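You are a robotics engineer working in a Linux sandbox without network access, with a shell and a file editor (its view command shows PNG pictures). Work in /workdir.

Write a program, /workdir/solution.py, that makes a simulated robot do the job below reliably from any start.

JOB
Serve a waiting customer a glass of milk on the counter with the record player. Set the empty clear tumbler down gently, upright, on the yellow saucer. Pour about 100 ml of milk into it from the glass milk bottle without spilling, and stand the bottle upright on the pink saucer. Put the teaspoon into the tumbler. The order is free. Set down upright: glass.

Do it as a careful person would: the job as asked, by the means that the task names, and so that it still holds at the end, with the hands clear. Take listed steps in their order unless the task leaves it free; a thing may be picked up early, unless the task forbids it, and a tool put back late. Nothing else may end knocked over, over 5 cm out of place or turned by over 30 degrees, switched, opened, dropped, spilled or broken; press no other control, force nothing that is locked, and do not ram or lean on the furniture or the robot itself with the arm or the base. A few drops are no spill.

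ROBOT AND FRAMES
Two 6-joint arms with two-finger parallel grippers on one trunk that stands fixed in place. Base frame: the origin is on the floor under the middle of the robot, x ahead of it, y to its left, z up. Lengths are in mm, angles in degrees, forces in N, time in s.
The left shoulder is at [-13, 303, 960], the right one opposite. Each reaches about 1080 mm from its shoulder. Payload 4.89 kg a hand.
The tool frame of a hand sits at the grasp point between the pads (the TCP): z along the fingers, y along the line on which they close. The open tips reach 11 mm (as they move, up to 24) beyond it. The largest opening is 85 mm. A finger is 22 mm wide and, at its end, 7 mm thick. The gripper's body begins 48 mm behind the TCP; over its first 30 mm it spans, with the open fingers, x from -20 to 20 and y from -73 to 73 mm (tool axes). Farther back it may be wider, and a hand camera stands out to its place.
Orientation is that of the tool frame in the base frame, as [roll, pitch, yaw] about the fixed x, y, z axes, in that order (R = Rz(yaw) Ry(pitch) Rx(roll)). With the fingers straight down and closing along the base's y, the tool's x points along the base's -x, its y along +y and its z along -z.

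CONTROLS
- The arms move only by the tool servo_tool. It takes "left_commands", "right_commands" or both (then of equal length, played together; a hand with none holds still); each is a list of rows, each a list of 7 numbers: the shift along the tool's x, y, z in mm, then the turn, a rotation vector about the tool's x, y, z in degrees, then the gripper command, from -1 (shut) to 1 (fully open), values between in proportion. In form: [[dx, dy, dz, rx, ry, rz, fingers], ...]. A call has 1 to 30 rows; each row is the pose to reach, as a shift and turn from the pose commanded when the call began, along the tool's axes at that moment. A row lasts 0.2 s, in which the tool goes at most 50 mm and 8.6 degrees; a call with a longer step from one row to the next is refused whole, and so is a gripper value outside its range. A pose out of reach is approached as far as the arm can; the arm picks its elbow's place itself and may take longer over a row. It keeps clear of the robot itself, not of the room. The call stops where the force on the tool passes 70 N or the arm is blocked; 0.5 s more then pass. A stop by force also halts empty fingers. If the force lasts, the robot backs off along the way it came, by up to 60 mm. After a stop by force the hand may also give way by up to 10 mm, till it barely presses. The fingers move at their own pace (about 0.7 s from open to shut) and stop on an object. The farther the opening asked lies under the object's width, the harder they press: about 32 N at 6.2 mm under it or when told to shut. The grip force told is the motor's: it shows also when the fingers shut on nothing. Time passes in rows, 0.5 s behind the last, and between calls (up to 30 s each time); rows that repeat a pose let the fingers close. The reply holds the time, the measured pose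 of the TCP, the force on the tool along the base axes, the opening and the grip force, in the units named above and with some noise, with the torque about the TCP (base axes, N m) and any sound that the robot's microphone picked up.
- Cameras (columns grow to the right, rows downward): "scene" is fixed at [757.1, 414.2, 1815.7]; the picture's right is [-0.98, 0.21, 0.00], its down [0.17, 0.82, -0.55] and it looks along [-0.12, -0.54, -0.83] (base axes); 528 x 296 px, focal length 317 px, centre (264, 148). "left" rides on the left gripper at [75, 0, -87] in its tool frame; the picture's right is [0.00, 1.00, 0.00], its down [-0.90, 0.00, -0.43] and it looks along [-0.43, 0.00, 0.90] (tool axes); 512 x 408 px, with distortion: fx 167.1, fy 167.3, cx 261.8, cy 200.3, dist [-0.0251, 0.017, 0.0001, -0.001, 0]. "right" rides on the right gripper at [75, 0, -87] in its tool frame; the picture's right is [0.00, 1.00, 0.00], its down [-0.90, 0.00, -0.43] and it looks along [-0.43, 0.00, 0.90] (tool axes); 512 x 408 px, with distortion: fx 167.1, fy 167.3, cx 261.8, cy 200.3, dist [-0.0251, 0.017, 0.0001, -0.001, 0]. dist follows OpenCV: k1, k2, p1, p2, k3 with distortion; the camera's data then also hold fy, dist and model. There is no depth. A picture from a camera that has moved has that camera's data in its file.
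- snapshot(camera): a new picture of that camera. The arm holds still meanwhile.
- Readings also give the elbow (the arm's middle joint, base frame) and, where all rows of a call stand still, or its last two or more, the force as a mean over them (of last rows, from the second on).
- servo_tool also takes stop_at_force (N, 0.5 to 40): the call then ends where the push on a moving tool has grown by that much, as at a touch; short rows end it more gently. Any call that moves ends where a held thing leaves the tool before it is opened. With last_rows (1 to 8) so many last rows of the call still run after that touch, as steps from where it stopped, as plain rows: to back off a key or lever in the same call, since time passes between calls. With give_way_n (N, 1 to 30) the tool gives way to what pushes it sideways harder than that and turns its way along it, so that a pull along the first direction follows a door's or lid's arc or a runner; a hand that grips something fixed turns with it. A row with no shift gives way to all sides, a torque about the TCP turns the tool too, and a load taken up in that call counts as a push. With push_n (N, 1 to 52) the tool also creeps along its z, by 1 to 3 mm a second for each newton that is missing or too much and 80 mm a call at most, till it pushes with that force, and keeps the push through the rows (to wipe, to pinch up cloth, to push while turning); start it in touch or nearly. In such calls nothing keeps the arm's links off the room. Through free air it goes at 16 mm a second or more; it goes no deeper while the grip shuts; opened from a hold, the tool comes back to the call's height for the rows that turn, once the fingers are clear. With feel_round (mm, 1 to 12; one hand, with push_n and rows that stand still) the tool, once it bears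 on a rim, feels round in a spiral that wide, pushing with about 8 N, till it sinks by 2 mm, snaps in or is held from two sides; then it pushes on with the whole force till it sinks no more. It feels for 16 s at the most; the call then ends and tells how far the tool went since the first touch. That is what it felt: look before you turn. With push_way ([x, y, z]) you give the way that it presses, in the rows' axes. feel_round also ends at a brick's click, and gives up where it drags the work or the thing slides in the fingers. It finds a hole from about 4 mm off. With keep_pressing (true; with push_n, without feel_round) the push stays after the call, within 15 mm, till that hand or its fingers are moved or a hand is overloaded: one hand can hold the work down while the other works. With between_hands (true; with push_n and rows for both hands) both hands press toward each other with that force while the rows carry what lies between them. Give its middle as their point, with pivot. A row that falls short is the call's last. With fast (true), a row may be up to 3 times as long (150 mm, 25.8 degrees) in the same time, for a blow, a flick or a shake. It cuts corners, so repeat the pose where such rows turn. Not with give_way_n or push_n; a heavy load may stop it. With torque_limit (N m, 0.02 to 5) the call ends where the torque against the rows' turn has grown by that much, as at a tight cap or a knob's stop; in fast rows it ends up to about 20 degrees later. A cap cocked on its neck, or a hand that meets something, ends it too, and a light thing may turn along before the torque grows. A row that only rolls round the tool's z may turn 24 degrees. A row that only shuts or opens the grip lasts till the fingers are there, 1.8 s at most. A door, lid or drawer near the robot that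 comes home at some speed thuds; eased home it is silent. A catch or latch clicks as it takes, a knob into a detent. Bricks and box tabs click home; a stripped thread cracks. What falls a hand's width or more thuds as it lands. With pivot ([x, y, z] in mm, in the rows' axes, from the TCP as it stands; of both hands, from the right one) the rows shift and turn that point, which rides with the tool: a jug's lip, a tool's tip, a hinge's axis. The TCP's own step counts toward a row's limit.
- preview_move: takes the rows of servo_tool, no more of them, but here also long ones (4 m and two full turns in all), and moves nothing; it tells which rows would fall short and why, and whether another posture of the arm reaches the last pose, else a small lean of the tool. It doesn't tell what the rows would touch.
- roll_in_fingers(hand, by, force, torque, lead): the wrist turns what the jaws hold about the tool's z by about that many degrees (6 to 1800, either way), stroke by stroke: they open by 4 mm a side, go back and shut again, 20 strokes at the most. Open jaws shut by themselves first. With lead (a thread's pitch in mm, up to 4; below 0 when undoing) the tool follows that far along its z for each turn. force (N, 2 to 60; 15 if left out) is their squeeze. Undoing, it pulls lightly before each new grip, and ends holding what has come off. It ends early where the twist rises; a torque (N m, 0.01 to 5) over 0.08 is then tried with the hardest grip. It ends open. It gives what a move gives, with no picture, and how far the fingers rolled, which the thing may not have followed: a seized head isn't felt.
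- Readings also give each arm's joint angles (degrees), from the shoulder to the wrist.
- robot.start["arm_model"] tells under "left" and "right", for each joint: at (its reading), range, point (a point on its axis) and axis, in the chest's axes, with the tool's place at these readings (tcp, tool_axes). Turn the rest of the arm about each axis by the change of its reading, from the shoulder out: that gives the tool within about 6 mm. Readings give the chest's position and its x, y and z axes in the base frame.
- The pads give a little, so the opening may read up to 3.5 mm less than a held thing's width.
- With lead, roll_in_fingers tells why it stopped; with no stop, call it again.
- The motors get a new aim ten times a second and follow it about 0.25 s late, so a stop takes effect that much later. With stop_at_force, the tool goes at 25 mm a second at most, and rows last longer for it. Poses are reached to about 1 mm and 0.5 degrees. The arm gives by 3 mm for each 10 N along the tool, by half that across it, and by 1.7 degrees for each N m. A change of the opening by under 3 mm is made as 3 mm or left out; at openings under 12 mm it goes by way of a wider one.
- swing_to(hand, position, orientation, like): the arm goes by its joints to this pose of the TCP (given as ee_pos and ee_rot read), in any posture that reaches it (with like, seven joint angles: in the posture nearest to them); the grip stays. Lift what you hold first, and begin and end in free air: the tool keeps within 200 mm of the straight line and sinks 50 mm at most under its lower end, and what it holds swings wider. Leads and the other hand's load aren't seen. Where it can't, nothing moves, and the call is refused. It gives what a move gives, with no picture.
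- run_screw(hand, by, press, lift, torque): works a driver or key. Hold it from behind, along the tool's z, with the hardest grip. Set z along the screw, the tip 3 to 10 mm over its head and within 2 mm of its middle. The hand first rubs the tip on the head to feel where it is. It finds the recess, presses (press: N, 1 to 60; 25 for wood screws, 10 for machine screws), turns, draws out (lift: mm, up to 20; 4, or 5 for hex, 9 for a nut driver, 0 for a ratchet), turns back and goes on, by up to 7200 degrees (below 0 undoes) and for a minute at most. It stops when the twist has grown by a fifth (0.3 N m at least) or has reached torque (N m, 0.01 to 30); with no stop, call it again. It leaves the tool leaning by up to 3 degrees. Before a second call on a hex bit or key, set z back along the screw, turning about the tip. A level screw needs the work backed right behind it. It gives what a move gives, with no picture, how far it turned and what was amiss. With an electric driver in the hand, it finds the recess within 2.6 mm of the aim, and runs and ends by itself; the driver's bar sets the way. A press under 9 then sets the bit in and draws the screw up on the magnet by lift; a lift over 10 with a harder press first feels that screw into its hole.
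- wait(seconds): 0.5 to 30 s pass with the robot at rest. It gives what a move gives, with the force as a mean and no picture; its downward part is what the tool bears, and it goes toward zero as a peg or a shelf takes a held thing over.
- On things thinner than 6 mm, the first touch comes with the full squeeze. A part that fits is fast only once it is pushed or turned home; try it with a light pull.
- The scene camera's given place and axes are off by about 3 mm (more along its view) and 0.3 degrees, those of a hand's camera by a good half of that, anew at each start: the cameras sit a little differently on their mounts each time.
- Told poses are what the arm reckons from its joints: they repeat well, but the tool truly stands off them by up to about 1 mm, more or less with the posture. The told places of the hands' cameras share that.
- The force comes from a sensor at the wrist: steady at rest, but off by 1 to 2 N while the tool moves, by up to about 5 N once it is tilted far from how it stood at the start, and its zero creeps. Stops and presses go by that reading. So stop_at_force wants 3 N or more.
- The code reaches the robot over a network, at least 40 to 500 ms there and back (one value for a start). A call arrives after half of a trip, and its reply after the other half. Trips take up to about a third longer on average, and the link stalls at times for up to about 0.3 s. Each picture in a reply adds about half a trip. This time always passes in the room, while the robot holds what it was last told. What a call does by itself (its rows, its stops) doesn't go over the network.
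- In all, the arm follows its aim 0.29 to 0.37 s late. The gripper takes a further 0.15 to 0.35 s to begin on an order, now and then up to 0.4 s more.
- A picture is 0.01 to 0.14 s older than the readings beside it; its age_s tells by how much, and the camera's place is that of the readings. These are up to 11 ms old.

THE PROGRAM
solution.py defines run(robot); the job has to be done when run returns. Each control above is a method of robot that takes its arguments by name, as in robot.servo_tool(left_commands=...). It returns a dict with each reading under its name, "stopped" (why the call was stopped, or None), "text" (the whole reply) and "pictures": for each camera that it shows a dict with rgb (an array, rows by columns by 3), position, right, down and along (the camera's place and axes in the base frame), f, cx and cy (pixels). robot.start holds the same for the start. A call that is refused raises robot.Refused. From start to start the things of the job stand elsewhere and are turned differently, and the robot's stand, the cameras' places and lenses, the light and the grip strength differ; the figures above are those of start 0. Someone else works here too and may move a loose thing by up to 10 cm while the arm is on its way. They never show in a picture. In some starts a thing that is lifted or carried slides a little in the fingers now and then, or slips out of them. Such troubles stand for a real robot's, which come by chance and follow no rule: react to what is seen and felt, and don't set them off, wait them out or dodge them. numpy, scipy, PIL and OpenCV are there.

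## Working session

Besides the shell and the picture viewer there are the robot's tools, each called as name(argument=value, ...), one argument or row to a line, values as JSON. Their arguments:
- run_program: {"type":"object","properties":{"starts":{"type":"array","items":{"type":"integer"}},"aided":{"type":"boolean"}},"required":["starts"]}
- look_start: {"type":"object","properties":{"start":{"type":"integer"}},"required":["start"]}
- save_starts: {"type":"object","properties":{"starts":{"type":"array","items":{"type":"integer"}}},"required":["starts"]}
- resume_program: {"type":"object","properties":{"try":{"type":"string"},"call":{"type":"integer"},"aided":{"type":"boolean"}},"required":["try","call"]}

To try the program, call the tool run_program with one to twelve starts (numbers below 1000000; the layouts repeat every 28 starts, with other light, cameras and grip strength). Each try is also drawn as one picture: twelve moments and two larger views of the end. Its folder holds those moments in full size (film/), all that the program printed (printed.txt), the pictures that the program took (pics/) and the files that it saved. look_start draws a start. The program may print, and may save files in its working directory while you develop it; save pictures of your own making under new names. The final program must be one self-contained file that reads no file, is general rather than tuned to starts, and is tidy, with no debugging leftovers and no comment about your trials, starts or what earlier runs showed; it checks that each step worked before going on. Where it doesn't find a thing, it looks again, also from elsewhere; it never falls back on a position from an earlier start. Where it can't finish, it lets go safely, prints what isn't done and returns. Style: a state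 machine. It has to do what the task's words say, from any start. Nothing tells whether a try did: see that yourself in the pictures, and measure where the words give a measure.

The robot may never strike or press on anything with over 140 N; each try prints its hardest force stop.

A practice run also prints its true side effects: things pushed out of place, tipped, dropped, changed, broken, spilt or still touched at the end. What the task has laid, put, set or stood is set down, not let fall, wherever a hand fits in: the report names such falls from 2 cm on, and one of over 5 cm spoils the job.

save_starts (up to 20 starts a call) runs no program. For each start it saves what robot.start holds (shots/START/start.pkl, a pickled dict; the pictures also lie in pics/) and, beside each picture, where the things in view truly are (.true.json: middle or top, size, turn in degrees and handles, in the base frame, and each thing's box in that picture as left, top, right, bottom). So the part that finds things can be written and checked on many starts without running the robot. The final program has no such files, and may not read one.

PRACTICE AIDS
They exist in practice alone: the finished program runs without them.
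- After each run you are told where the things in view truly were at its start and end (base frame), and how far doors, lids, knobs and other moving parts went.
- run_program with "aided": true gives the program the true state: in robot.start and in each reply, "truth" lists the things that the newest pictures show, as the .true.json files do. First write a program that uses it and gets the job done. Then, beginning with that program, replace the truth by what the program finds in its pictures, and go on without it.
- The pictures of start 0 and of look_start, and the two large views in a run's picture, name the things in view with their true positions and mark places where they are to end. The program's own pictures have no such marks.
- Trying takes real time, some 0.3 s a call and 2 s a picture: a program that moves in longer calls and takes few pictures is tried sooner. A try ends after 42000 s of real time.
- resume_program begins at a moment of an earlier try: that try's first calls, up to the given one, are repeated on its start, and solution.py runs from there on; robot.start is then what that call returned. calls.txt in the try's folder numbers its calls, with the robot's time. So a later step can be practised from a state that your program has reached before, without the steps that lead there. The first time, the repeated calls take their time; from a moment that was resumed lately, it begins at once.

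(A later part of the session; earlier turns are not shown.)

```bash
cd /workdir/dev; cat src/30_plan.py
```

```text
# ---------------------------------------------------------------- planning

Grasp = namedtuple("Grasp", "pose posture opening standoff")
WANTED_ROOM = 22.0                       # routes keep this much room where they can
LEAST_ROOM = 4.0
SPOON_OPENING = 28.0
HOVER = {"glass": 30.0, "bottle": 42.0}  # how high over its place a load is looked at


def body_of(name):
    """Balls around a thing that can be carried, in its own frame."""
    if name == "spoon":
        return np.vstack([chain([0, 0, 15], [0, 0, 32], 15, 2), chain([0, 0, 55], [0, 0, 132], 8, 7)])
    (_, foot), (height, lip) = PROFILES[name][0], PROFILES[name][-1]
    heights = np.arange(foot, height - lip + 10, 18)
    core = np.column_stack([0 * heights, 0 * heights, heights, radius_of(name, heights)])
    edges = np.vstack([ring(foot - 5, 10) + 6 * UP, ring(lip - 5, 10) + (height - 6) * UP])
    return np.vstack([core, np.column_stack([edges, np.full(len(edges), 6.0)])])


def posts_of(name, thing):
    """Upright cylinders around a thing where it stands or lies."""
    x, y, z = thing.p
    if lies(thing):
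        spots, radius, height = ((18, 52, 86, 120), 20, 15) if name == "spoon" else ((22, 68), 44, 72)
        return [[*(thing.p + spot * thing.R[:, 2])[:2], radius, TOP, TOP + height] for spot in spots]
    if name == "spoon":
        return [[x, y, 60, z, z + SPOON_LENGTH]]
    if name in SAUCERS:
        return [[x, y, SAUCER_RADIUS, TOP, TOP + SAUCER_HEIGHT]]
    if name == "glass":
        return [[x, y, 36, z, z + GLASS_HEIGHT]]
    return [[x, y, 40, z, z + 128], [x, y, 35, z, z + 150], [x, y, 28, z, z + BOTTLE_HEIGHT]]


class Space:
    """The room that one arm has, with a given opening and load, among the furniture and things."""

    def __init__(self, counter, things, hand, posture, opening, load=None):
        self.counter, self.things, self.hand, self.posture = counter, things, hand, posture
        self.opening, self.load = opening, load
        self.tool = hand_balls(opening)
        if load:
            self.tool = np.vstack([self.tool, carry(body_of(load.name), load.p, load.R)])
        posts = [post for name, thing in things.items() for post in posts_of(name, thing)]
        self.posts = np.array(posts + [[0, 0, 0, 0, 0]], float)

    def without(self, *names, load=None):
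        """The same space with some things, which are about to be touched, left out."""
        things = {name: thing for name, thing in self.things.items() if name not in names}
        return Space(self.counter, things, self.hand, self.posture, self.opening, load)

    def room(self, poses):
        """The least gap at each pose; far below zero where the arm doesn't reach."""
        p, R = np.array([pose.p for pose in poses]), np.array([pose.R for pose in poses])
        _, reached, arm = solve_arm(self.hand, p, R, self.posture)
        room = np.full(len(poses), -1e3)
        if reached.any():
            balls = np.concatenate([arm[reached], carry(self.tool, p[reached], R[reached])], -2)
            room[reached] = np.minimum(self.counter.gaps(balls), post_gaps(balls, self.posts)).min(-1)
        return room

    def least(self, *stops):
        """The least gap on straight ways through some poses."""
        return self.room([stops[0]] + along(stops, 15, 5)).min()

    def hidden(self, pose, glass):
        """The share of the glass that the hand's camera can't see from a pose."""
        points = np.vstack([ring(33, 8) + height * UP for height in (0, 40, GLASS_HEIGHT)])
        sights = (glass.p + points - pose.p) @ pose.R - CAMERA
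        near = self.tool[np.linalg.norm(self.tool[:, :3] - CAMERA, axis=1) > 45]
        covered = free_lengths(CAMERA, unit(sights), near) < np.linalg.norm(sights, axis=1)
        return np.mean(covered | (unit(sights) @ CAMERA_AXIS < 0.6))

    def inward(self, pose):
        return unit((SHOULDER[self.hand] - pose.p) * [1, 1, 0])

    def route(self, start, goal):
        """The stops of a short way with enough room, without the start; None if there is none."""
        start_room, goal_room = np.maximum(self.room([start, goal]), -30)
        if goal_room < LEAST_ROOM - 2:
            return None

        def slack(a, b):
            poses = between(a, b, 15, 5)
            places = np.array([pose.p for pose in poses])
            needed = np.minimum(start_room + 0.1 * np.linalg.norm(places - start.p, axis=1),
                                goal_room + 0.1 * np.linalg.norm(places - goal.p, axis=1))
            return (self.room(poses) - np.minimum(needed - 2, WANTED_ROOM)).min()

        def exits(pose):
            ways = [UP * 0] + [self.inward(pose) * d for d in (60, 150, 280)]
            ways += [-unit(pose.R[:, 2] * [1, 1, 0] + 1e-6) * d for d in (70, 150)]
            stops = [shifted(pose, way + UP * h) for way in ways for h in (0, 50, 110, 180)]
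            return [(stop, slack(pose, stop) if i else 0.0) for i, stop in enumerate(stops)]

        def length(option):
            stops = [start, option[0][0], option[1][0], goal]
            return sum(np.linalg.norm(b.p - a.p) for a, b in zip(stops, stops[1:]))

        if slack(start, goal) >= 0:
            return [goal]
        best_slack, best = -0.6 * WANTED_ROOM, None
        arrivals = exits(goal)
        for (a, leaving), (b, arriving) in sorted(((a, b) for a in exits(start) for b in arrivals), key=length):
            if min(leaving, arriving) > best_slack:
                spare = min(leaving, arriving, slack(a, b))
                if spare > best_slack and self.least(a, b, goal) > min(start_room, LEAST_ROOM) - 2:
                    best_slack, best = spare, [a, b, goal]
                if best_slack >= 0:
                    break
        return best


def ranked(options):
    """Of (room, cost, option) triples the options with enough room, the best first."""
    usable = [(min(room, WANTED_ROOM) - cost, i, option)
              for i, (room, cost, option) in enumerate(options) if room >= LEAST_ROOM]
    return [option for _, _, option in sorted(usable, reverse=True)]


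def yaws_toward(point, step=5):
    """Tool yaws for reaching a point with the right arm, each with a cost for how awkward it is."""
    straight = bearing(point - SHOULDER["right"])
    return [(straight + off, abs(off + 8) / 12) for off in np.arange(-60, 61, step)]


def lifted(pose, by=28.0):
    """The pose raised, and drawn in a little so that a stretched arm can follow."""
    return shifted(pose, by * (UP + 0.3 * unit((SHOULDER["right"] - pose.p) * [1, 1, 0])))


def unwound(pose):
    """The hand, whose fingers point straight down, turned to the middle of the wrist's range."""
    roll = solve_arm("right", *pose, WRIST_UNDER)[0][5]
    return Pose(pose.p, turn(UP, roll) @ pose.R)


def turning_point(space, pose):
    """The hand with its fingers straight down, high over a pose or nearer in, where the wrist can turn."""
    high = Pose(at(pose.p, max(pose.p[2], TOP + 225)), tipping(pose.R[:, 2], -UP) @ pose.R)
    return max((shifted(high, far * space.inward(high)) for far in (0, 60, 120, 200)),
               key=lambda option: min(space.least(option, unwound(option)), WANTED_ROOM))


def grasps_on(name, counter, things, posture, opening, standoff, choices, least, step=5):
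    """Ranked grasps on a standing thing; choices are (pitch, height, short of the axis, cost)."""
    space = Space(counter, things, "right", posture, opening).without(name)
    foot, axis, options = things[name].p, things[name].R[:, 2], []
    for yaw, awkward in yaws_toward(foot, step):
        for pitch, height, short, cost in choices:
            R = aim(yaw, pitch, 0 if posture == WRIST_UNDER else 180)
            pose = Pose(foot + height * axis - short * heading(yaw), R)
            room = space.least(backed(pose, standoff), pose, lifted(pose))
            if room >= least:
                options.append((room, awkward + cost, Grasp(pose, posture, opening, standoff)))
    return ranked(options)


def wall_grasps(counter, things, heights, slants, least):
    """Ranked grasps from above round the fallen glass; with a slant over zero they point toward its foot."""
    foot, axis, options = things["glass"].p, things["glass"].R[:, 2], []
    space = Space(counter, things, "right", WRIST_UNDER, FULL_OPENING).without("glass")
    for height, slant, lean, twist in combinations(heights, slants, [0, -10, 10, -19, 19], [0, -8, 8]):
        R = turn(axis, lean) @ aim(bearing(axis) + twist, 90 + slant)
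        pose = backed(Pose(foot + height * axis, R), abs(lean) / 5)
        room = space.least(backed(pose, 80), pose, lifted(pose))
        if room >= least and space.least(turning_point(space, pose), backed(pose, 80)) >= least:
            options.append((room, abs(twist) / 2 + abs(slant - slants[0]) / 4,
                            Grasp(pose, WRIST_UNDER, FULL_OPENING, 80)))
    return ranked(options)


def glass_grasps(counter, things, least=LEAST_ROOM):
    """Grasps near the rim, by which the glass can be stood down."""
    if lies(things["glass"]):
        return wall_grasps(counter, things, [68], (37, 24, 30, 45), least)
    choices = [(pitch, 71, 0, abs(pitch - 50) / 10) for pitch in (35, 43, 50, 60, 72)]
    return grasps_on("glass", counter, things, WRIST_UNDER, FULL_OPENING, 80, choices, least)


def glass_pinches(counter, things):
    """Grasps at any slant, fit only for drawing the fallen glass along."""
    return wall_grasps(counter, things, (25, 55), (0, 20, -20, -35, -50, 50), LEAST_ROOM / 2)


def body_grasps(counter, things, least=LEAST_ROOM):
    """Level grasps round the bottle's body, fit for pouring."""
    choices = [(10, 88, 3, 0), (0, 88, 2, 1), (0, 100, 2, 2), (10, 100, 3, 1), (18, 102, 4, 3)]
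    return grasps_on("bottle", counter, things, WRIST_OVER, FULL_OPENING, 70, choices, least)


def neck_grasps(counter, things):
    """Grasps by the neck, which reach farther and over other things, fit only for carrying."""
    choices = [(pitch, NECK_HEIGHT + (11 + short * np.sin(np.radians(pitch))) / np.cos(np.radians(pitch)),
                short, (abs(pitch - 30) + short ** 2) / 10)
               for pitch in (15, 21, 30, 40) for short in (-2, 2, 6, 10)]
    return (grasps_on("bottle", counter, things, WRIST_UNDER, 74.0, 60, choices[::4], WANTED_ROOM / 2)
            or grasps_on("bottle", counter, things, WRIST_UNDER, 63.0, 60, choices, LEAST_ROOM, 1.5))


def handle_grasps(counter, things, from_ends, twists, least):
    """Ranked grasps on the spoon's handle from above; untwisted, the bowl is on the camera's side."""
    spoon, options = things["spoon"], []
    under = [saucer for saucer in SAUCERS if apart(things[saucer].p, middle_of(spoon)) < SAUCER_RADIUS]
    space = Space(counter, things, "right", WRIST_UNDER, SPOON_OPENING).without("spoon", *under)
    for from_end, twist in combinations(from_ends, twists):
        place = at(spoon.p + (SPOON_LENGTH - from_end) * spoon.R[:, 2], TOP + finger_tips(SPOON_OPENING))
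        pose = Pose(place, aim(bearing(spoon.R[:, 2]) + twist, 90))
        room = space.least(backed(pose, 80), backed(pose, 12))
        if room >= least and counter.to_own(place)[0] > 0:
            options.append((room, abs((twist + 90) % 180 - 90) / 2 + abs(from_end - from_ends[0]) ** 0.6,
                            Grasp(pose, WRIST_UNDER, SPOON_OPENING, 80)))
    return ranked(options)


def spoon_grasps(counter, things, least=LEAST_ROOM):
    """Grasps near the handle's end, fit for the glass; none where a saucer's rim may hold that end down."""
    end = things["spoon"].p + SPOON_LENGTH * things["spoon"].R[:, 2]
    if min(apart(end, things[saucer].p) for saucer in SAUCERS) < SAUCER_RADIUS - 3:
        return []
    return handle_grasps(counter, things, (26, 20, 32), (0, -5, 5, -10, 10, -15, 15), least)


def spoon_pinches(counter, things):
    """Grasps anywhere on the handle and either way round, fit only for drawing the spoon along."""
    return handle_grasps(counter, things, (50, 6, 20, 35, 65, 80, 92), (0, -20, 20, 180, 160, -160), LEAST_ROOM)


def draw_free(space, pose, plan):
    """The pose to which a pinched thing is drawn over the counter, so that a plan finds a grasp; or None."""
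    name = space.load.name
    options = combinations([25, 50, 80, 120, 170, 240], np.arange(0, 360, 20), np.arange(-120, 121, 30))
    for far, way, twist in sorted(options, key=lambda option: option[0] + abs(option[2])):
        goal = Pose(pose.p + far * heading(way), turn(UP, twist) @ pose.R)
        path = [thing_at(space.load, each) for each in [pose, *between(pose, goal, 8, 5)]]
        balls = np.array([carry(body_of(name), *thing) for thing in path])
        balls[..., 2] = np.maximum(balls[..., 2], TOP + 3 + balls[..., 3])
        gaps = np.minimum(space.counter.gaps(balls), post_gaps(balls, space.posts))
        if ((gaps > np.minimum(gaps[0], 2) - 2).all() and space.counter.bare(balls[-1, :, :3], 25).all()
                and post_gaps(balls[-1], space.posts).min() > 12
                and space.without().least(shifted(pose, 6 * UP), shifted(goal, 6 * UP), backed(goal, 60)) > 0
                and plan(space.counter, {**space.things, name: path[-1]}, WANTED_ROOM / 2)):
            return goal
    return None


def upright_at(load, pose, foot):
    """The tool pose, facing as pose does, that stands the load upright with its foot at a point."""
    held = thing_at(load, pose)
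    return tool_for(load, Pose(foot, tipping(held.R[:, 2], UP) @ held.R))


def set_downs(space, pose, foot):
    """Ranked tool poses that stand the load upright with its foot at a point."""
    load, options = space.load, []
    start = upright_at(load, pose, foot)
    under = [saucer for saucer in SAUCERS if apart(space.things[saucer].p, foot) < SAUCER_RADIUS]
    empty = Space(space.counter, space.things, "right", space.posture, FULL_OPENING)
    laden = space.without(*under, load=load)
    for yaw, awkward in yaws_toward(foot):
        goal = upright_at(load, Pose(foot, turn(UP, yaw - bearing(start.R[:, 2])) @ start.R), foot)
        room = min(empty.least(backed(goal, 80), goal),
                   laden.least(shifted(goal, HOVER[load.name] * UP)))
        options.append((room, awkward, goal))
    return ranked(options)


def free_places(space):
    """Places on the counter where a thing can stand, within easy reach and clear of all else."""
    places = search_area(space.counter, None, 40).reshape(-1, 3)
    balls = np.column_stack([places + 5 * UP, np.full(len(places), 60.0)])
    handy = space.counter.to_own(places)[:, 0] < 390
    return list(places[handy & space.counter.bare(places, 70) & (post_gaps(balls, space.posts) > 0)])


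Pour = namedtuple("Pour", "yaw side")    # the way the fingers point; +1 tips to their left, -1 right
POUR_TILTS = np.arange(0, 101, 5.0)


def pour_pose(load, glass, pour, tilt):
    """The tool pose with the bottle tilted, its lip over the glass and its neck clear of the rim."""
    way = heading(pour.yaw + 90 * pour.side)
    forward = unit(load.R[2] * [1, 1, 0])
    upright = turn(UP, pour.yaw - bearing(forward))
    R = turn(np.cross(UP, way), tilt) @ upright
    lip = BOTTLE_HEIGHT * UP + radius_of("bottle", BOTTLE_HEIGHT) * (upright.T @ way)
    short = np.interp(tilt, [0, 35, 60, 70], [70, 34, 5, -6])
    above = np.interp(tilt, [0, 35, 60, 70, 80, 90], [130, 104, 55, 33, 22, 15])
    return tool_for(load, Pose(glass.p + (GLASS_HEIGHT + above) * UP - short * way - R @ lip, R))


def pours(space, glass):
    """Ranked ways to tip the held bottle over the glass."""
    others, arm_only = space.without("glass", load=space.load), space.without()
    options = []
    for yaw, awkward in yaws_toward(glass.p):
        for side in (1, -1):
            poses = [pour_pose(space.load, glass, Pour(yaw, side), tilt) for tilt in POUR_TILTS]
            room = min(others.room(poses).min(), arm_only.room(poses).min())
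            options.append((room, awkward + (side < 0), Pour(yaw, side)))
    return ranked(options)


def level_viewpoints(space, glass, pour, most_hidden):
    """Ranked poses with the bottle upright, from which the camera sees the glass beside it."""
    upright, options = pour_pose(space.load, glass, pour, 0), []
    for back, aside, rise in combinations([100, 130, 160, 70], [80, 60, 40], [-10, 10, 40, 70]):
        pose = shifted(upright, rise * UP - back * heading(pour.yaw) - aside * heading(pour.yaw + 90 * pour.side))
        hidden = space.hidden(pose, glass)
        if hidden <= most_hidden:
            options.append((space.least(pose, upright), (rise + abs(back - 100) - aside) / 12 + 50 * hidden, pose))
    return ranked(options)


def pour_plans(space, glass):
    """Ways to pour, each with a viewpoint; those with a clear view of the glass come first."""
    ways = pours(space, glass)
    return ((pour, pose) for most_hidden in (0.1, 1.0) for pour in ways
            for pose in level_viewpoints(space, glass, pour, most_hidden)[:2])


SPOON_DROP = 115.0                       # the spoon is lowered into the glass from this high


def over_glass(load, glass, goal):
    """The pose from which the spoon is lowered to a goal: its tip is over the middle of the glass."""
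    return shifted(goal, at(glass.p - thing_at(load, goal).p, SPOON_DROP))


def spoon_insertions(space, glass):
    """Ranked tool poses that stand the held spoon, leaning a little, on the bottom of the glass."""
    options = []
    empty = Space(space.counter, space.things, "right", space.posture, 30.0)
    for yaw, awkward in yaws_toward(glass.p):
        for pitch in (20, 25, 30, 45, 60):
            R = aim(yaw, pitch)
            handle = R @ space.load.R[:, 2]
            if handle[2] > np.cos(np.radians(33)):
                goal = Pose(glass.p + at(-30 * handle, FLOORS["glass"]) - R @ space.load.p, R)
                room = empty.least(backed(goal, 60), goal, over_glass(space.load, glass, goal))
                options.append((room + 6, awkward + abs(pitch - 22) / 3, goal))
    return ranked(options)


def spoon_viewpoints(space, glass, goal):
    """Ranked poses short of an insertion, from which the camera sees the glass beside the spoon."""
    forward, over, options = unit(goal.R[:, 2] * [1, 1, 0]), over_glass(space.load, glass, goal), []
    for back, aside, rise in combinations([70, 100, 40], [55, -55, 75, -75], [50, 80, SPOON_DROP]):
        pose = shifted(goal, rise * UP - back * forward + aside * np.cross(UP, forward))
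        cost = (rise + abs(back - 70) + abs(aside)) / 12 + 50 * space.hidden(pose, glass)
        options.append((space.least(pose, Pose(at(pose.p, over.p[2]), goal.R), over), cost, pose))
    return ranked(options)


def free_air(counter, posture):
    """A pose well clear of the furniture, where the right wrist may change its posture."""
    yaw = bearing(counter.to_base([*TAP, 0]) - SHOULDER["right"])
    R = aim(yaw - 20, 40) if posture == WRIST_UNDER else aim(yaw - 20, 15, 180)
    wrist = SHOULDER["right"] + 370 * heading(yaw - 8) + (350 if posture == WRIST_UNDER else 290) * UP
    return Pose(wrist + TOOL * R[:, 2], R)


def survey_poses(counter, attempt):
    """Poses above all loose things from which the right camera sees the free part of the counter."""
    offset = [[0, 0, 0], [-45, -50, -10], [-25, 45, 15]][attempt % 3]
    return [Pose(counter.to_base(np.add([x, y, z], offset)), aim(counter.yaw + yaw, pitch))
            for x, y, z, yaw, pitch in [(60, -400, 1190, 10, 68), (265, -330, 1160, 12, 55),
                                        (255, -150, 1160, -5, 55), (70, -90, 1190, 15, 68)]]
```

```bash
cd /workdir/dev; cat src/10_core.py
```

```text
"""Serve a glass of milk: tumbler to the yellow saucer, pour, bottle to the pink saucer, spoon in.

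Lengths are in mm, angles in degrees, forces in N. The right arm does the work and the
left one lends its camera. The job is a state machine; see Job at the end of the file.
"""
from collections import namedtuple
from functools import partial, wraps
from itertools import islice

import cv2
import numpy as np
from scipy.spatial.transform import Rotation

UP = np.array([0.0, 0.0, 1.0])
TOP = 900.0                      # height of the counter top


# ---------------------------------------------------------------- geometry

Pose = namedtuple("Pose", "p R")


def unit(v):
    v = np.asarray(v, float)
    return v / np.linalg.norm(v, axis=-1, keepdims=True)


def turn(axis, degrees):
    return Rotation.from_rotvec(unit(axis) * np.radians(degrees)).as_matrix()


def tipping(a, b):
    """The least turn that takes the unit vector a to b."""
    return turn(np.cross(a, b) + 1e-9, np.degrees(np.arccos(np.clip(np.dot(a, b), -1, 1))))


def heading(degrees):
    return turn(UP, degrees)[:, 0]


def bearing(v):
    return float(np.degrees(np.arctan2(v[1], v[0])))


def at(xy, z):
    return np.array([xy[0], xy[1], z], float)


def apart(a, b):
    """Distance seen from above."""
    return float(np.hypot(a[0] - b[0], a[1] - b[1]))


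def aim(yaw, pitch, roll=0.0):
    """Tool axes with the fingers along yaw and pitched down; at roll 0 the camera hangs below."""
    return turn(UP, yaw) @ turn([0, 1, 0], 90 + pitch) @ turn(UP, roll)


def shifted(pose, by):
    return Pose(pose.p + by, pose.R)


def backed(pose, by):
    """The pose drawn back along the fingers."""
    return Pose(pose.p - by * pose.R[:, 2], pose.R)


def between(a, b, step, swing):
    """Poses after a up to b, at most step mm and swing degrees from one another."""
    spin = Rotation.from_matrix(a.R.T @ b.R).as_rotvec()
    count = max(1, np.linalg.norm(b.p - a.p) / step, np.degrees(np.linalg.norm(spin)) / swing)
    shares = np.linspace(0, 1, int(np.ceil(count)) + 1)[1:]
    turns = Rotation.from_rotvec(shares[:, None] * spin).as_matrix()
    return [Pose(a.p + (b.p - a.p) * s, a.R @ R) for s, R in zip(shares, turns)]


def along(stops, step, swing):
    return [pose for a, b in zip(stops, stops[1:]) for pose in between(a, b, step, swing)]


def ring(radius, count):
    angles = np.arange(count) * 2 * np.pi / count
    return radius * np.stack([np.cos(angles), np.sin(angles), np.zeros(count)], -1)


def grid(xs, ys, z):
    x, y = np.meshgrid(xs, ys, indexing="ij")
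    return np.stack([x, y, np.full(x.shape, float(z))], -1)


def chain(start, end, radius, count):
    """Balls (x, y, z, radius) in a row."""
    return np.column_stack([np.linspace(start, end, count), np.full(count, float(radius))])


def free_lengths(eye, rays, balls):
    """How far each ray from a point runs before it passes through a ball."""
    offsets = balls[:, :3] - eye
    ahead = rays @ offsets.T
    hit = (ahead > 0) & ((offsets ** 2).sum(1) - ahead ** 2 < balls[:, 3] ** 2)
    return np.where(hit, ahead, 1e4).min(1)


def carry(balls, p, R):
    """Balls given in a frame, placed at one or many poses of that frame."""
    centres = np.einsum("...ij,kj->...ki", R, balls[:, :3]) + np.asarray(p)[..., None, :]
    radii = np.broadcast_to(balls[:, 3:], centres.shape[:-1] + (1,))
    return np.concatenate([centres, radii], -1)


# ---------------------------------------------------------------- the arms

SHOULDER = {"right": np.array([60.0, -420.0, 960.0]), "left": np.array([60.0, 420.0, 960.0])}
INWARD = {"right": 1.0, "left": -1.0}
UPPER_ARM, FOREARM, WRIST_ASIDE, WRIST_LINK, TOOL = 425.0, 392.2, 133.8, 100.0, 242.1
JOINT_RANGES = np.array([[-168, 168], [-93, 110], [6, 160], [-63, 270], [-168, 168], [-172, 172]])
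WRIST_UNDER, WRIST_OVER = 1, -1  # the two postures: which side of a level hand the wrist is on
FULL_OPENING = 85.0
CAMERA, CAMERA_AXIS = np.array([75.0, 0.0, -87.0]), unit([-0.43, 0.0, 0.9])     # in the tool frame


def solve_arm(hand, p, R, posture):
    """Joint angles for tool poses, whether the arm reaches them, and balls around its links."""
    side, base, z = INWARD[hand], SHOULDER[hand], R[..., 2]
    wrist = p - TOOL * z - base
    pan = np.arctan2(wrist[..., 1], wrist[..., 0]) - np.arcsin(np.clip(
        side * WRIST_ASIDE / np.hypot(wrist[..., 0], wrist[..., 1]), -1, 1))
    out = np.stack([np.cos(pan), np.sin(pan), np.zeros_like(pan)], -1)
    inward = side * np.cross(UP, out)

    def lean(angle):
        return np.sin(angle)[..., None] * out + np.cos(angle)[..., None] * UP

    def dot(a, b):
        return (a * b).sum(-1)

    bend = posture * np.arccos(np.clip(dot(inward, z), -1, 1))
    link_angle = np.arctan2(posture * dot(z, out), posture * z[..., 2]) - np.pi / 2
    link = lean(link_angle)
    knee = wrist - WRIST_LINK * link
    far, high = dot(knee, out), knee[..., 2]
    elbow = np.arccos(np.clip((far ** 2 + high ** 2 - UPPER_ARM ** 2 - FOREARM ** 2)
                              / (2 * UPPER_ARM * FOREARM), -1, 1))
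    lift = np.arctan2(far, high) - np.arctan2(FOREARM * np.sin(elbow),
                                              UPPER_ARM + FOREARM * np.cos(elbow))
    roll = side * np.arctan2(dot(np.cross(-link, R[..., 0]), z), dot(-link, R[..., 0]))
    joints = np.degrees(np.stack([side * pan, lift, elbow, lift + elbow - link_angle + np.pi / 2,
                                  bend, roll], -1))
    joints[..., 3] = (joints[..., 3] + 76) % 360 - 76
    reached = ((joints > JOINT_RANGES[:, 0]) & (joints < JOINT_RANGES[:, 1])).all(-1)
    reached &= np.abs(np.sin(bend)) > 0.35

    upper, lower = UPPER_ARM * lean(lift), FOREARM * lean(lift + elbow)
    parts = [(upper * s + 138 * inward, 60) for s in (0.4, 0.6, 0.8, 1.0)]
    parts += [(upper + s * inward, 64) for s in (0, 70)]
    parts += [(upper + lower * s + 7 * inward, 44) for s in np.linspace(0.15, 1, 9)]
    parts += [(upper + lower + s * inward, 44) for s in (-25, 45, 90)]
    parts += [(knee + s * link, 44) for s in (-30, 10, 55)]
    balls = np.stack([np.concatenate([base + centre, np.full(pan.shape + (1,), float(radius))], -1)
                      for centre, radius in parts], -2)
    return joints, reached, balls


def finger_tips(opening):
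    """How far the finger tips reach beyond the TCP; they advance on their links as they shut."""
    return np.sqrt(57.2 ** 2 - (opening / 2 - 5.5) ** 2) - 32.7


def hand_balls(opening):
    """Balls around the gripper, in the tool frame; the camera's two come last."""
    half, tip = opening / 2, finger_tips(opening)
    parts = [chain([0, 0, -282], [0, 0, -128], 42, 6), chain([0, -22, -100], [0, 22, -100], 26, 3),
             chain([0, -22, -68], [0, 22, -68], 20, 3), chain([-42, -8, -105], [-42, 8, -105], 20, 2)]
    for s in (-1, 1):
        parts += [chain([0, s * (42 + half / 5), tip - 92], [0, s * (half + 16), tip - 66], 16, 2),
                  chain([0, s * 28, -62], [0, s * (half + 6), tip - 48], 19, 2)]
        for x in (-6, 6):
            parts += [chain([x, s * (half + 23), tip - 52], [x, s * (half + 8), tip - 35], 9, 3),
                      chain([x, s * (half + 3.5), tip - 24], [x, s * (half + 3.5), tip - 5], 5.5, 3)]
    return np.vstack(parts + [[[55, 0, -116, 12], [83, 0, -104, 23]]])


# ---------------------------------------------------------------- pictures

DIRECTIONS = 12


class View:
    """A picture with its camera, and how far each pixel sees before a known blocker."""

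    def __init__(self, picture, blockers):
        self.rgb = np.asarray(picture["rgb"], np.float32)
        self.eye = np.array(picture["position"], float)
        self.axes = np.array([picture["right"], picture["down"], picture["along"]], float)
        self.focal = np.array([picture["f"], picture.get("fy", picture["f"])], float)
        self.centre = np.array([picture["cx"], picture["cy"]], float) - 0.5
        self.dist = np.array(picture.get("dist", np.zeros(5)), float)
        self.free = self.sight(blockers)
        self.cache = {}

    def rays(self, pixels):
        flat = ((np.reshape(pixels, (-1, 1, 2)) - self.centre) / self.focal).astype(float)
        flat = cv2.undistortPoints(flat, np.eye(3), self.dist)[:, 0]
        return unit(np.column_stack([flat, np.ones(len(flat))]) @ self.axes)

    def sight(self, blockers):
        rows, columns = self.rgb.shape[:2]
        pixels = grid(np.arange(1.5, columns, 4), np.arange(1.5, rows, 4), 0)[..., :2]
        free = free_lengths(self.eye, self.rays(pixels), blockers).reshape(pixels.shape[:2])
        free = cv2.erode(free.T.astype(np.float32), np.ones((3, 3)))
        return cv2.resize(free, (columns, rows), interpolation=cv2.INTER_NEAREST)

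    def project(self, points):
        """The pixels at which points appear, and which of the points are in plain sight."""
        x, y, z = np.tensordot(self.axes, points - self.eye, (1, -1)).astype(np.float32)
        distance, z = np.sqrt(x * x + y * y + z * z), np.maximum(z, 1e-3)
        x, y = np.clip(x / z, -3, 3), np.clip(y / z, -3, 3)
        k1, k2, p1, p2, k3, fx, fy, cx, cy = map(float, [*self.dist, *self.focal, *self.centre])
        r = x * x + y * y
        gain = 1 + r * (k1 + r * (k2 + r * k3)) + 2 * (p1 * y + p2 * x)
        pixels = np.stack([(x * gain + p2 * r) * fx + cx, (y * gain + p1 * r) * fy + cy], -1)
        return pixels, distance < sample(self.free, pixels, cv2.INTER_NEAREST)

    def read(self, image, points):
        """The image's values where the points appear, and which of them are in plain sight."""
        pixels, visible = self.project(points)
        return sample(image, pixels), visible


def per_view(function):
    """Work out an image derived from a view only once."""
    @wraps(function)
    def cached(view):
        if function not in view.cache:
            view.cache[function] = function(view)
        return view.cache[function]
    return cached


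def sample(image, pixels, way=cv2.INTER_LINEAR):
    flat = np.reshape(pixels, (-1, 2)).astype(np.float32)
    padded = np.pad(flat, ((0, -len(flat) % 1024), (0, 0))).reshape(-1, 1024, 2)
    values = cv2.remap(image, padded, None, way).reshape((-1,) + image.shape[2:])
    return values[:len(flat)].reshape(np.shape(pixels)[:-1] + image.shape[2:])


def blur(image, sigma):
    return cv2.GaussianBlur(image, (0, 0), sigma)


@per_view
def line_maps(view):
    """For each direction across a line, how much each pixel looks like lying on such a line."""
    shade = np.log(view.rgb.mean(2) + 25)
    x, y = np.meshgrid(np.arange(-6, 7), np.arange(-6, 7))
    maps = []
    for angle in np.arange(DIRECTIONS) * np.pi / DIRECTIONS:
        across = (x * np.cos(angle) + y * np.sin(angle)) / 1.1
        bell = np.exp(-across ** 2 / 2 - (y * np.cos(angle) - x * np.sin(angle)) ** 2 / 10)
        ridge = bell * (across ** 2 - (bell * across ** 2).sum() / bell.sum())
        strength = np.hypot(*(cv2.filter2D(shade, -1, kernel / bell.sum())
                              for kernel in (ridge, 0.7 * bell * across)))
        maps.append(strength / (strength + 0.01 + blur(strength, 2.5)))
    clutter = blur(np.mean(maps, 0), 3)
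    return np.vstack([line - clutter for line in maps])


@per_view
def blueness(view):
    """Shade hardly changes this. Glass, milk, steel and pink are bluer than the counter."""
    return np.log(blur(view.rgb, 0.9) + 12) @ np.float32([-0.6, -0.4, 1])


def slope_of(image):
    """The way in which an image's values grow, at about unit length on a clear edge."""
    slope = np.dstack(np.gradient(image)[::-1])
    size = np.linalg.norm(slope, axis=-1)
    return slope / (size + 0.004 + blur(size, 2.5))[..., None]


@per_view
def blue_slope(view):
    return slope_of(blueness(view))


@per_view
def milk_slope(view):
    """Milk is both bluer and brighter than what shows through the glass around it."""
    smooth = blur(cv2.medianBlur(view.rgb, 5), 0.8)
    return (slope_of(np.log(smooth + 12) @ np.float32([-0.5, 0, 1])) + blue_slope(view)) / 2


def trace(view, curves):
    """The pixels of curves, the directions to their left, and which pixels are in sight."""
    pixels, visible = view.project(curves)
    steps = np.gradient(pixels, axis=1)
    return pixels, steps[..., ::-1] * [1, -1] / (np.linalg.norm(steps, axis=-1)[..., None] + 1e-6), visible


def lines(view, curves):
    """How well a line in the picture follows each curve."""
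    pixels, across, visible = trace(view, curves)
    direction = np.round(np.arctan2(across[..., 1], across[..., 0]) / np.pi * DIRECTIONS) % DIRECTIONS
    pixels[..., 1] += direction * len(view.rgb)
    return (sample(line_maps(view), pixels) * visible).mean(1)


def bluer(view, curves):
    """How surely the picture is bluer to the left of each curve than to its right."""
    pixels, across, visible = trace(view, curves)
    return ((sample(blue_slope(view), pixels) * across).sum(-1) * visible).mean(1)


def climb(score, start, steps, rounds=4):
    """The nearby best of a score that rates many parameter sets at once; also that score."""
    stencil = (np.array(list(np.ndindex((3,) * len(start)))) - 1) * steps
    best = np.array(start, float)
    for scale in 0.5 ** np.arange(rounds):
        for _ in range(4):
            scores = score(best + scale * stencil)
            best = best + scale * stencil[scores.argmax()]
            if scores.argmax() == len(stencil) // 2:
                break
    return best, scores.max()


def best_of(score, candidates, steps, tries=4):
    """Climb from the best few candidates that lie well apart; the best result and its score."""
    scores = np.concatenate([score(part) for part in np.array_split(candidates, len(candidates) // 4000 + 1)])
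    results = []
    for _ in range(tries):
        start = candidates[scores.argmax()]
        results.append(climb(score, start, steps))
        scores[(np.abs(candidates - start) <= 4 * np.array(steps)).all(1)] = -np.inf
    return max(results, key=lambda result: result[1])


def combinations(*values):
    return np.stack(np.meshgrid(*values, indexing="ij"), -1).reshape(-1, len(values))


# Edges of the open gripper that its camera sees against a lighter ground: from, to, and outward.
GRIPPER_EDGES = np.array([[[7, 42.6, 9.9], [-7, 42.6, 9.9], [0, -1, 0]],
                          [[-10.4, 42.6, 5], [-10.4, 42.6, -21], [0, -1, 0]],
                          [[8.7, 43.6, 9.9], [8.7, 45.6, 9.9], [0, 0, 1]],
                          [[8.3, 9, -48], [8.3, 14, -48], [0, 0, 0.7]],
                          [[17, 31.5, -47], [17, 21, -60], [0, -0.6, 0]]])


def camera_shift(view, pose):
    """How far a hand camera sits from its told place, in the tool frame, going by the open fingers."""
    shade = blur(np.log(view.rgb.mean(2) + 15), 0.8)
    edges = np.vstack([GRIPPER_EDGES, GRIPPER_EDGES * [1, -1, 1]])
    points = np.linspace(edges[:, 0], edges[:, 1], 10)

    def contrast(shifts):
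        outside, inside = (view.read(shade, pose.p + (points + side * edges[:, 2] - shifts[:, None, None])
                                     @ pose.R.T)[0] for side in (1, -1))
        return np.clip(outside - inside, -0.2, 2).mean((1, 2)) - 0.001 * (shifts ** 2).sum(1)

    return best_of(contrast, combinations(*[np.arange(-6, 6.1, 1)] * 3), [0.5] * 3)[0]


# ---------------------------------------------------------------- the counter

# The counter's own frame: x from its front edge to the wall, y to the left of the tap's middle.
DEPTH, RIGHT_END = 615.0, -905.0
TAP = [410, 0]
PLAYER = [140, 490, -830, -410, TOP, 961]            # boxes: from and to in x, y and z
TRAY = [195, 375, -80, 80, TOP, 921]
FIXED_BOXES = np.array([
    PLAYER,
    [145, 182, -450, -420, TOP, 990],                # power switch
    [115, 490, -830, -705, TOP, 1035],               # tone arm and speed dial
    [190, 378, -95, 95, TOP, 923],                   # drip tray with its feet
    [272, 415, -12, 12, 1095, 1168],                 # spout
    [350, DEPTH, 185, 350, TOP, 1080],               # ribbon machine
    [80, DEPTH, 225, 2000, TOP, 965],                # its table, and the things beyond
    [DEPTH - 25, 2000, -2000, 2000, 0, 3000],        # back wall with its rail
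    [-150, 2000, -2000, RIGHT_END + 90, 1030, 1400],  # towel rail
    [-250, 2000, -2000, RIGHT_END, 0, 3000],         # side wall
    [335, 2000, -2000, 2000, 1355, 3000],            # shelf
], float)
FIXED_POSTS = np.array([                             # upright cylinders: x, y, radius, from and to in z
    [320, -580, 152, TOP, 977],                      # platter
    [*TAP, 35.5, TOP, 1202],                         # tap
    [325, 0, 16, 1150, 1300],                        # its handle
], float)
SLAB = np.array([[0, DEPTH, RIGHT_END, 2000, 0, TOP]], float)


def within(points, box, margin=0.0):
    x, y = points[..., 0], points[..., 1]
    return ((x > box[0] - margin) & (x < box[1] + margin)
            & (y > box[2] - margin) & (y < box[3] + margin))


def box_gaps(balls, boxes):
    middles, halves = (boxes[:, ::2] + boxes[:, 1::2]) / 2, (boxes[:, 1::2] - boxes[:, ::2]) / 2
    over = np.abs(balls[..., None, :3] - middles) - halves
    gaps = np.linalg.norm(np.maximum(over, 0), axis=-1) + np.minimum(over.max(-1), 0)
    return gaps.min(-1) - balls[..., 3]


def post_gaps(balls, posts):
    aside = np.linalg.norm(balls[..., None, :2] - posts[:, :2], axis=-1) - posts[:, 2]
    over = np.maximum(balls[..., None, 2] - posts[:, 4], posts[:, 3] - balls[..., None, 2])
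    gaps = np.hypot(np.maximum(aside, 0), np.maximum(over, 0)) + np.minimum(np.maximum(aside, over), 0)
    return gaps.min(-1) - balls[..., 3]


class Counter:
    """Where the counter stands in the base frame."""

    def __init__(self, x, y, yaw):
        self.origin, self.yaw, self.R = np.array([x, y, 0.0]), yaw, turn(UP, yaw)

    def to_base(self, points):
        return np.asarray(points, float) @ self.R.T + self.origin

    def to_own(self, points):
        return (np.asarray(points, float) - self.origin) @ self.R

    def gaps(self, balls):
        """Room between each ball and the furniture."""
        own = np.concatenate([self.to_own(balls[..., :3]), balls[..., 3:]], -1)
        return np.minimum(box_gaps(own, np.vstack([FIXED_BOXES, SLAB])), post_gaps(own, FIXED_POSTS))

    def bare(self, points, margin):
        """Which points lie over open counter top, a margin from all that is fixed on it."""
        own = self.to_own(points)
        balls = np.concatenate([own[..., :2], np.broadcast_to([TOP + 5, 0], own[..., :2].shape)], -1)
        room = np.minimum(box_gaps(balls, FIXED_BOXES), post_gaps(balls, FIXED_POSTS))
        behind_player = within(own, [PLAYER[1], DEPTH, RIGHT_END, PLAYER[3]], margin)
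        return (room > margin) & (own[..., 0] > margin) & ~behind_player

    def blockers(self):
        """Balls that stand for the tap in pictures."""
        return carry(np.vstack([chain([*TAP, 930], [*TAP, 1175], 41, 9),
                                chain([325, 0, 1160], [325, 0, 1290], 15, 8),
                                chain([285, 0, 1105], [290, 0, 1150], 14, 3),
                                chain([300, 0, 1152], [380, 0, 1152], 14, 5)]), self.origin, self.R)


@per_view
def yellowness(view):
    """+1 where the picture has the counter's yellow, -1 where it is as grey as most of the room."""
    lit = blueness(view)[view.rgb.mean(2) > 0.5 * view.rgb.mean()]
    yellow, grey = np.percentile(lit, [8, 70])
    return np.clip(4 - 8 * (blueness(view) - yellow) / (grey - yellow), -1, 1).astype(np.float32)


def counter_pattern(step):
    """Levels of points on and about the counter, each with +1 (yellow), -1 (not so) or 0."""
    xs, ys = np.arange(-80 + step / 2, 540, step), np.arange(-800 + step / 2, 200, step)
    flat = grid(xs, ys, TOP)
    front = within(flat, [0, 80, -800, 200]) * 1.0 - within(flat, [-80, 0, -800, 200])
    beside = within(flat, [80, 540, -370, -80]) * 0.5 + within(flat, [195, 375, 80, 160]) * 0.5
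    return [(flat, front + beside), (grid(xs, ys, TRAY[5]), within(flat, TRAY) * -1.5),
            (grid(xs, ys, PLAYER[5]), within(flat, PLAYER) * -0.5)]


def find_counter(views):
    """The counter's place, from its front edge, the record player and the drip tray; or None."""
    def seen(points):
        readings = [view.read(yellowness(view), points) for view in views]
        total = sum(np.where(visible, value, 0) for value, visible in readings)
        return (total / np.maximum(sum(visible for _, visible in readings), 1)).astype(np.float32)

    step, best = 20.0, (-np.inf,)
    pattern = counter_pattern(step)
    xs, ys = np.arange(200, 1500, step), np.arange(-1500, 1000, step)
    for yaw in np.arange(-90, 90.1, 3):
        R = turn(UP, yaw)
        fit = sum(cv2.matchTemplate(seen(grid(xs, ys, points[0, 0, 2]) @ R.T),
                                    weights.astype(np.float32), cv2.TM_CCORR)
                  for points, weights in pattern)
        i, j = np.unravel_index(fit.argmax(), fit.shape)
        origin = R @ at([xs[i], ys[j]] - pattern[0][0][0, 0, :2], 0)
        best = max(best, (fit[i, j], origin[0], origin[1], yaw))
    if best[0] < 0.5 * sum(np.abs(weights).sum() for _, weights in pattern):
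        return None
    return refine_counter(views, Counter(*best[1:]), 24, 3)


def refine_counter(views, counter, reach, swing):
    """The counter's place more exactly, from the edges of its front, the tray and the record player."""
    middle = np.array([200.0, -300.0, 0.0])
    tray = [[191, -77, 914], [369, -77, 914], [369, 79, 914], [191, 79, 914], [191, -77, 914]]
    curves = [np.linspace(a, b, 12)[1:-1] for a, b in zip(tray, tray[1:])]
    curves += [np.linspace([4, -800, 882], [4, 400, 882], 40), ring(149.5, 40) + [319.5, -581, 972],
               np.linspace([160, -410.5, 917], [470, -410.5, 917], 20)]

    def score(moves):
        turns = Rotation.from_rotvec(-np.radians(moves[:, 2:]) * UP).as_matrix()
        placed = [counter.to_base((curve - middle) @ turns + middle + (moves * [1, 1, 0])[:, None])
                  for curve in curves]
        return sum(bluer(view, curve) * np.sqrt(curve.shape[1]) for view in views for curve in placed)

    offsets = np.linspace(-reach, reach, 13)
    (x, y, yaw), _ = best_of(score, combinations(offsets, offsets, np.linspace(-swing, swing, 9)),
                             [reach / 12, reach / 12, swing / 8])
    return Counter(*counter.to_base(middle + [x, y, 0] - turn(UP, yaw) @ middle)[:2], counter.yaw + yaw)
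```

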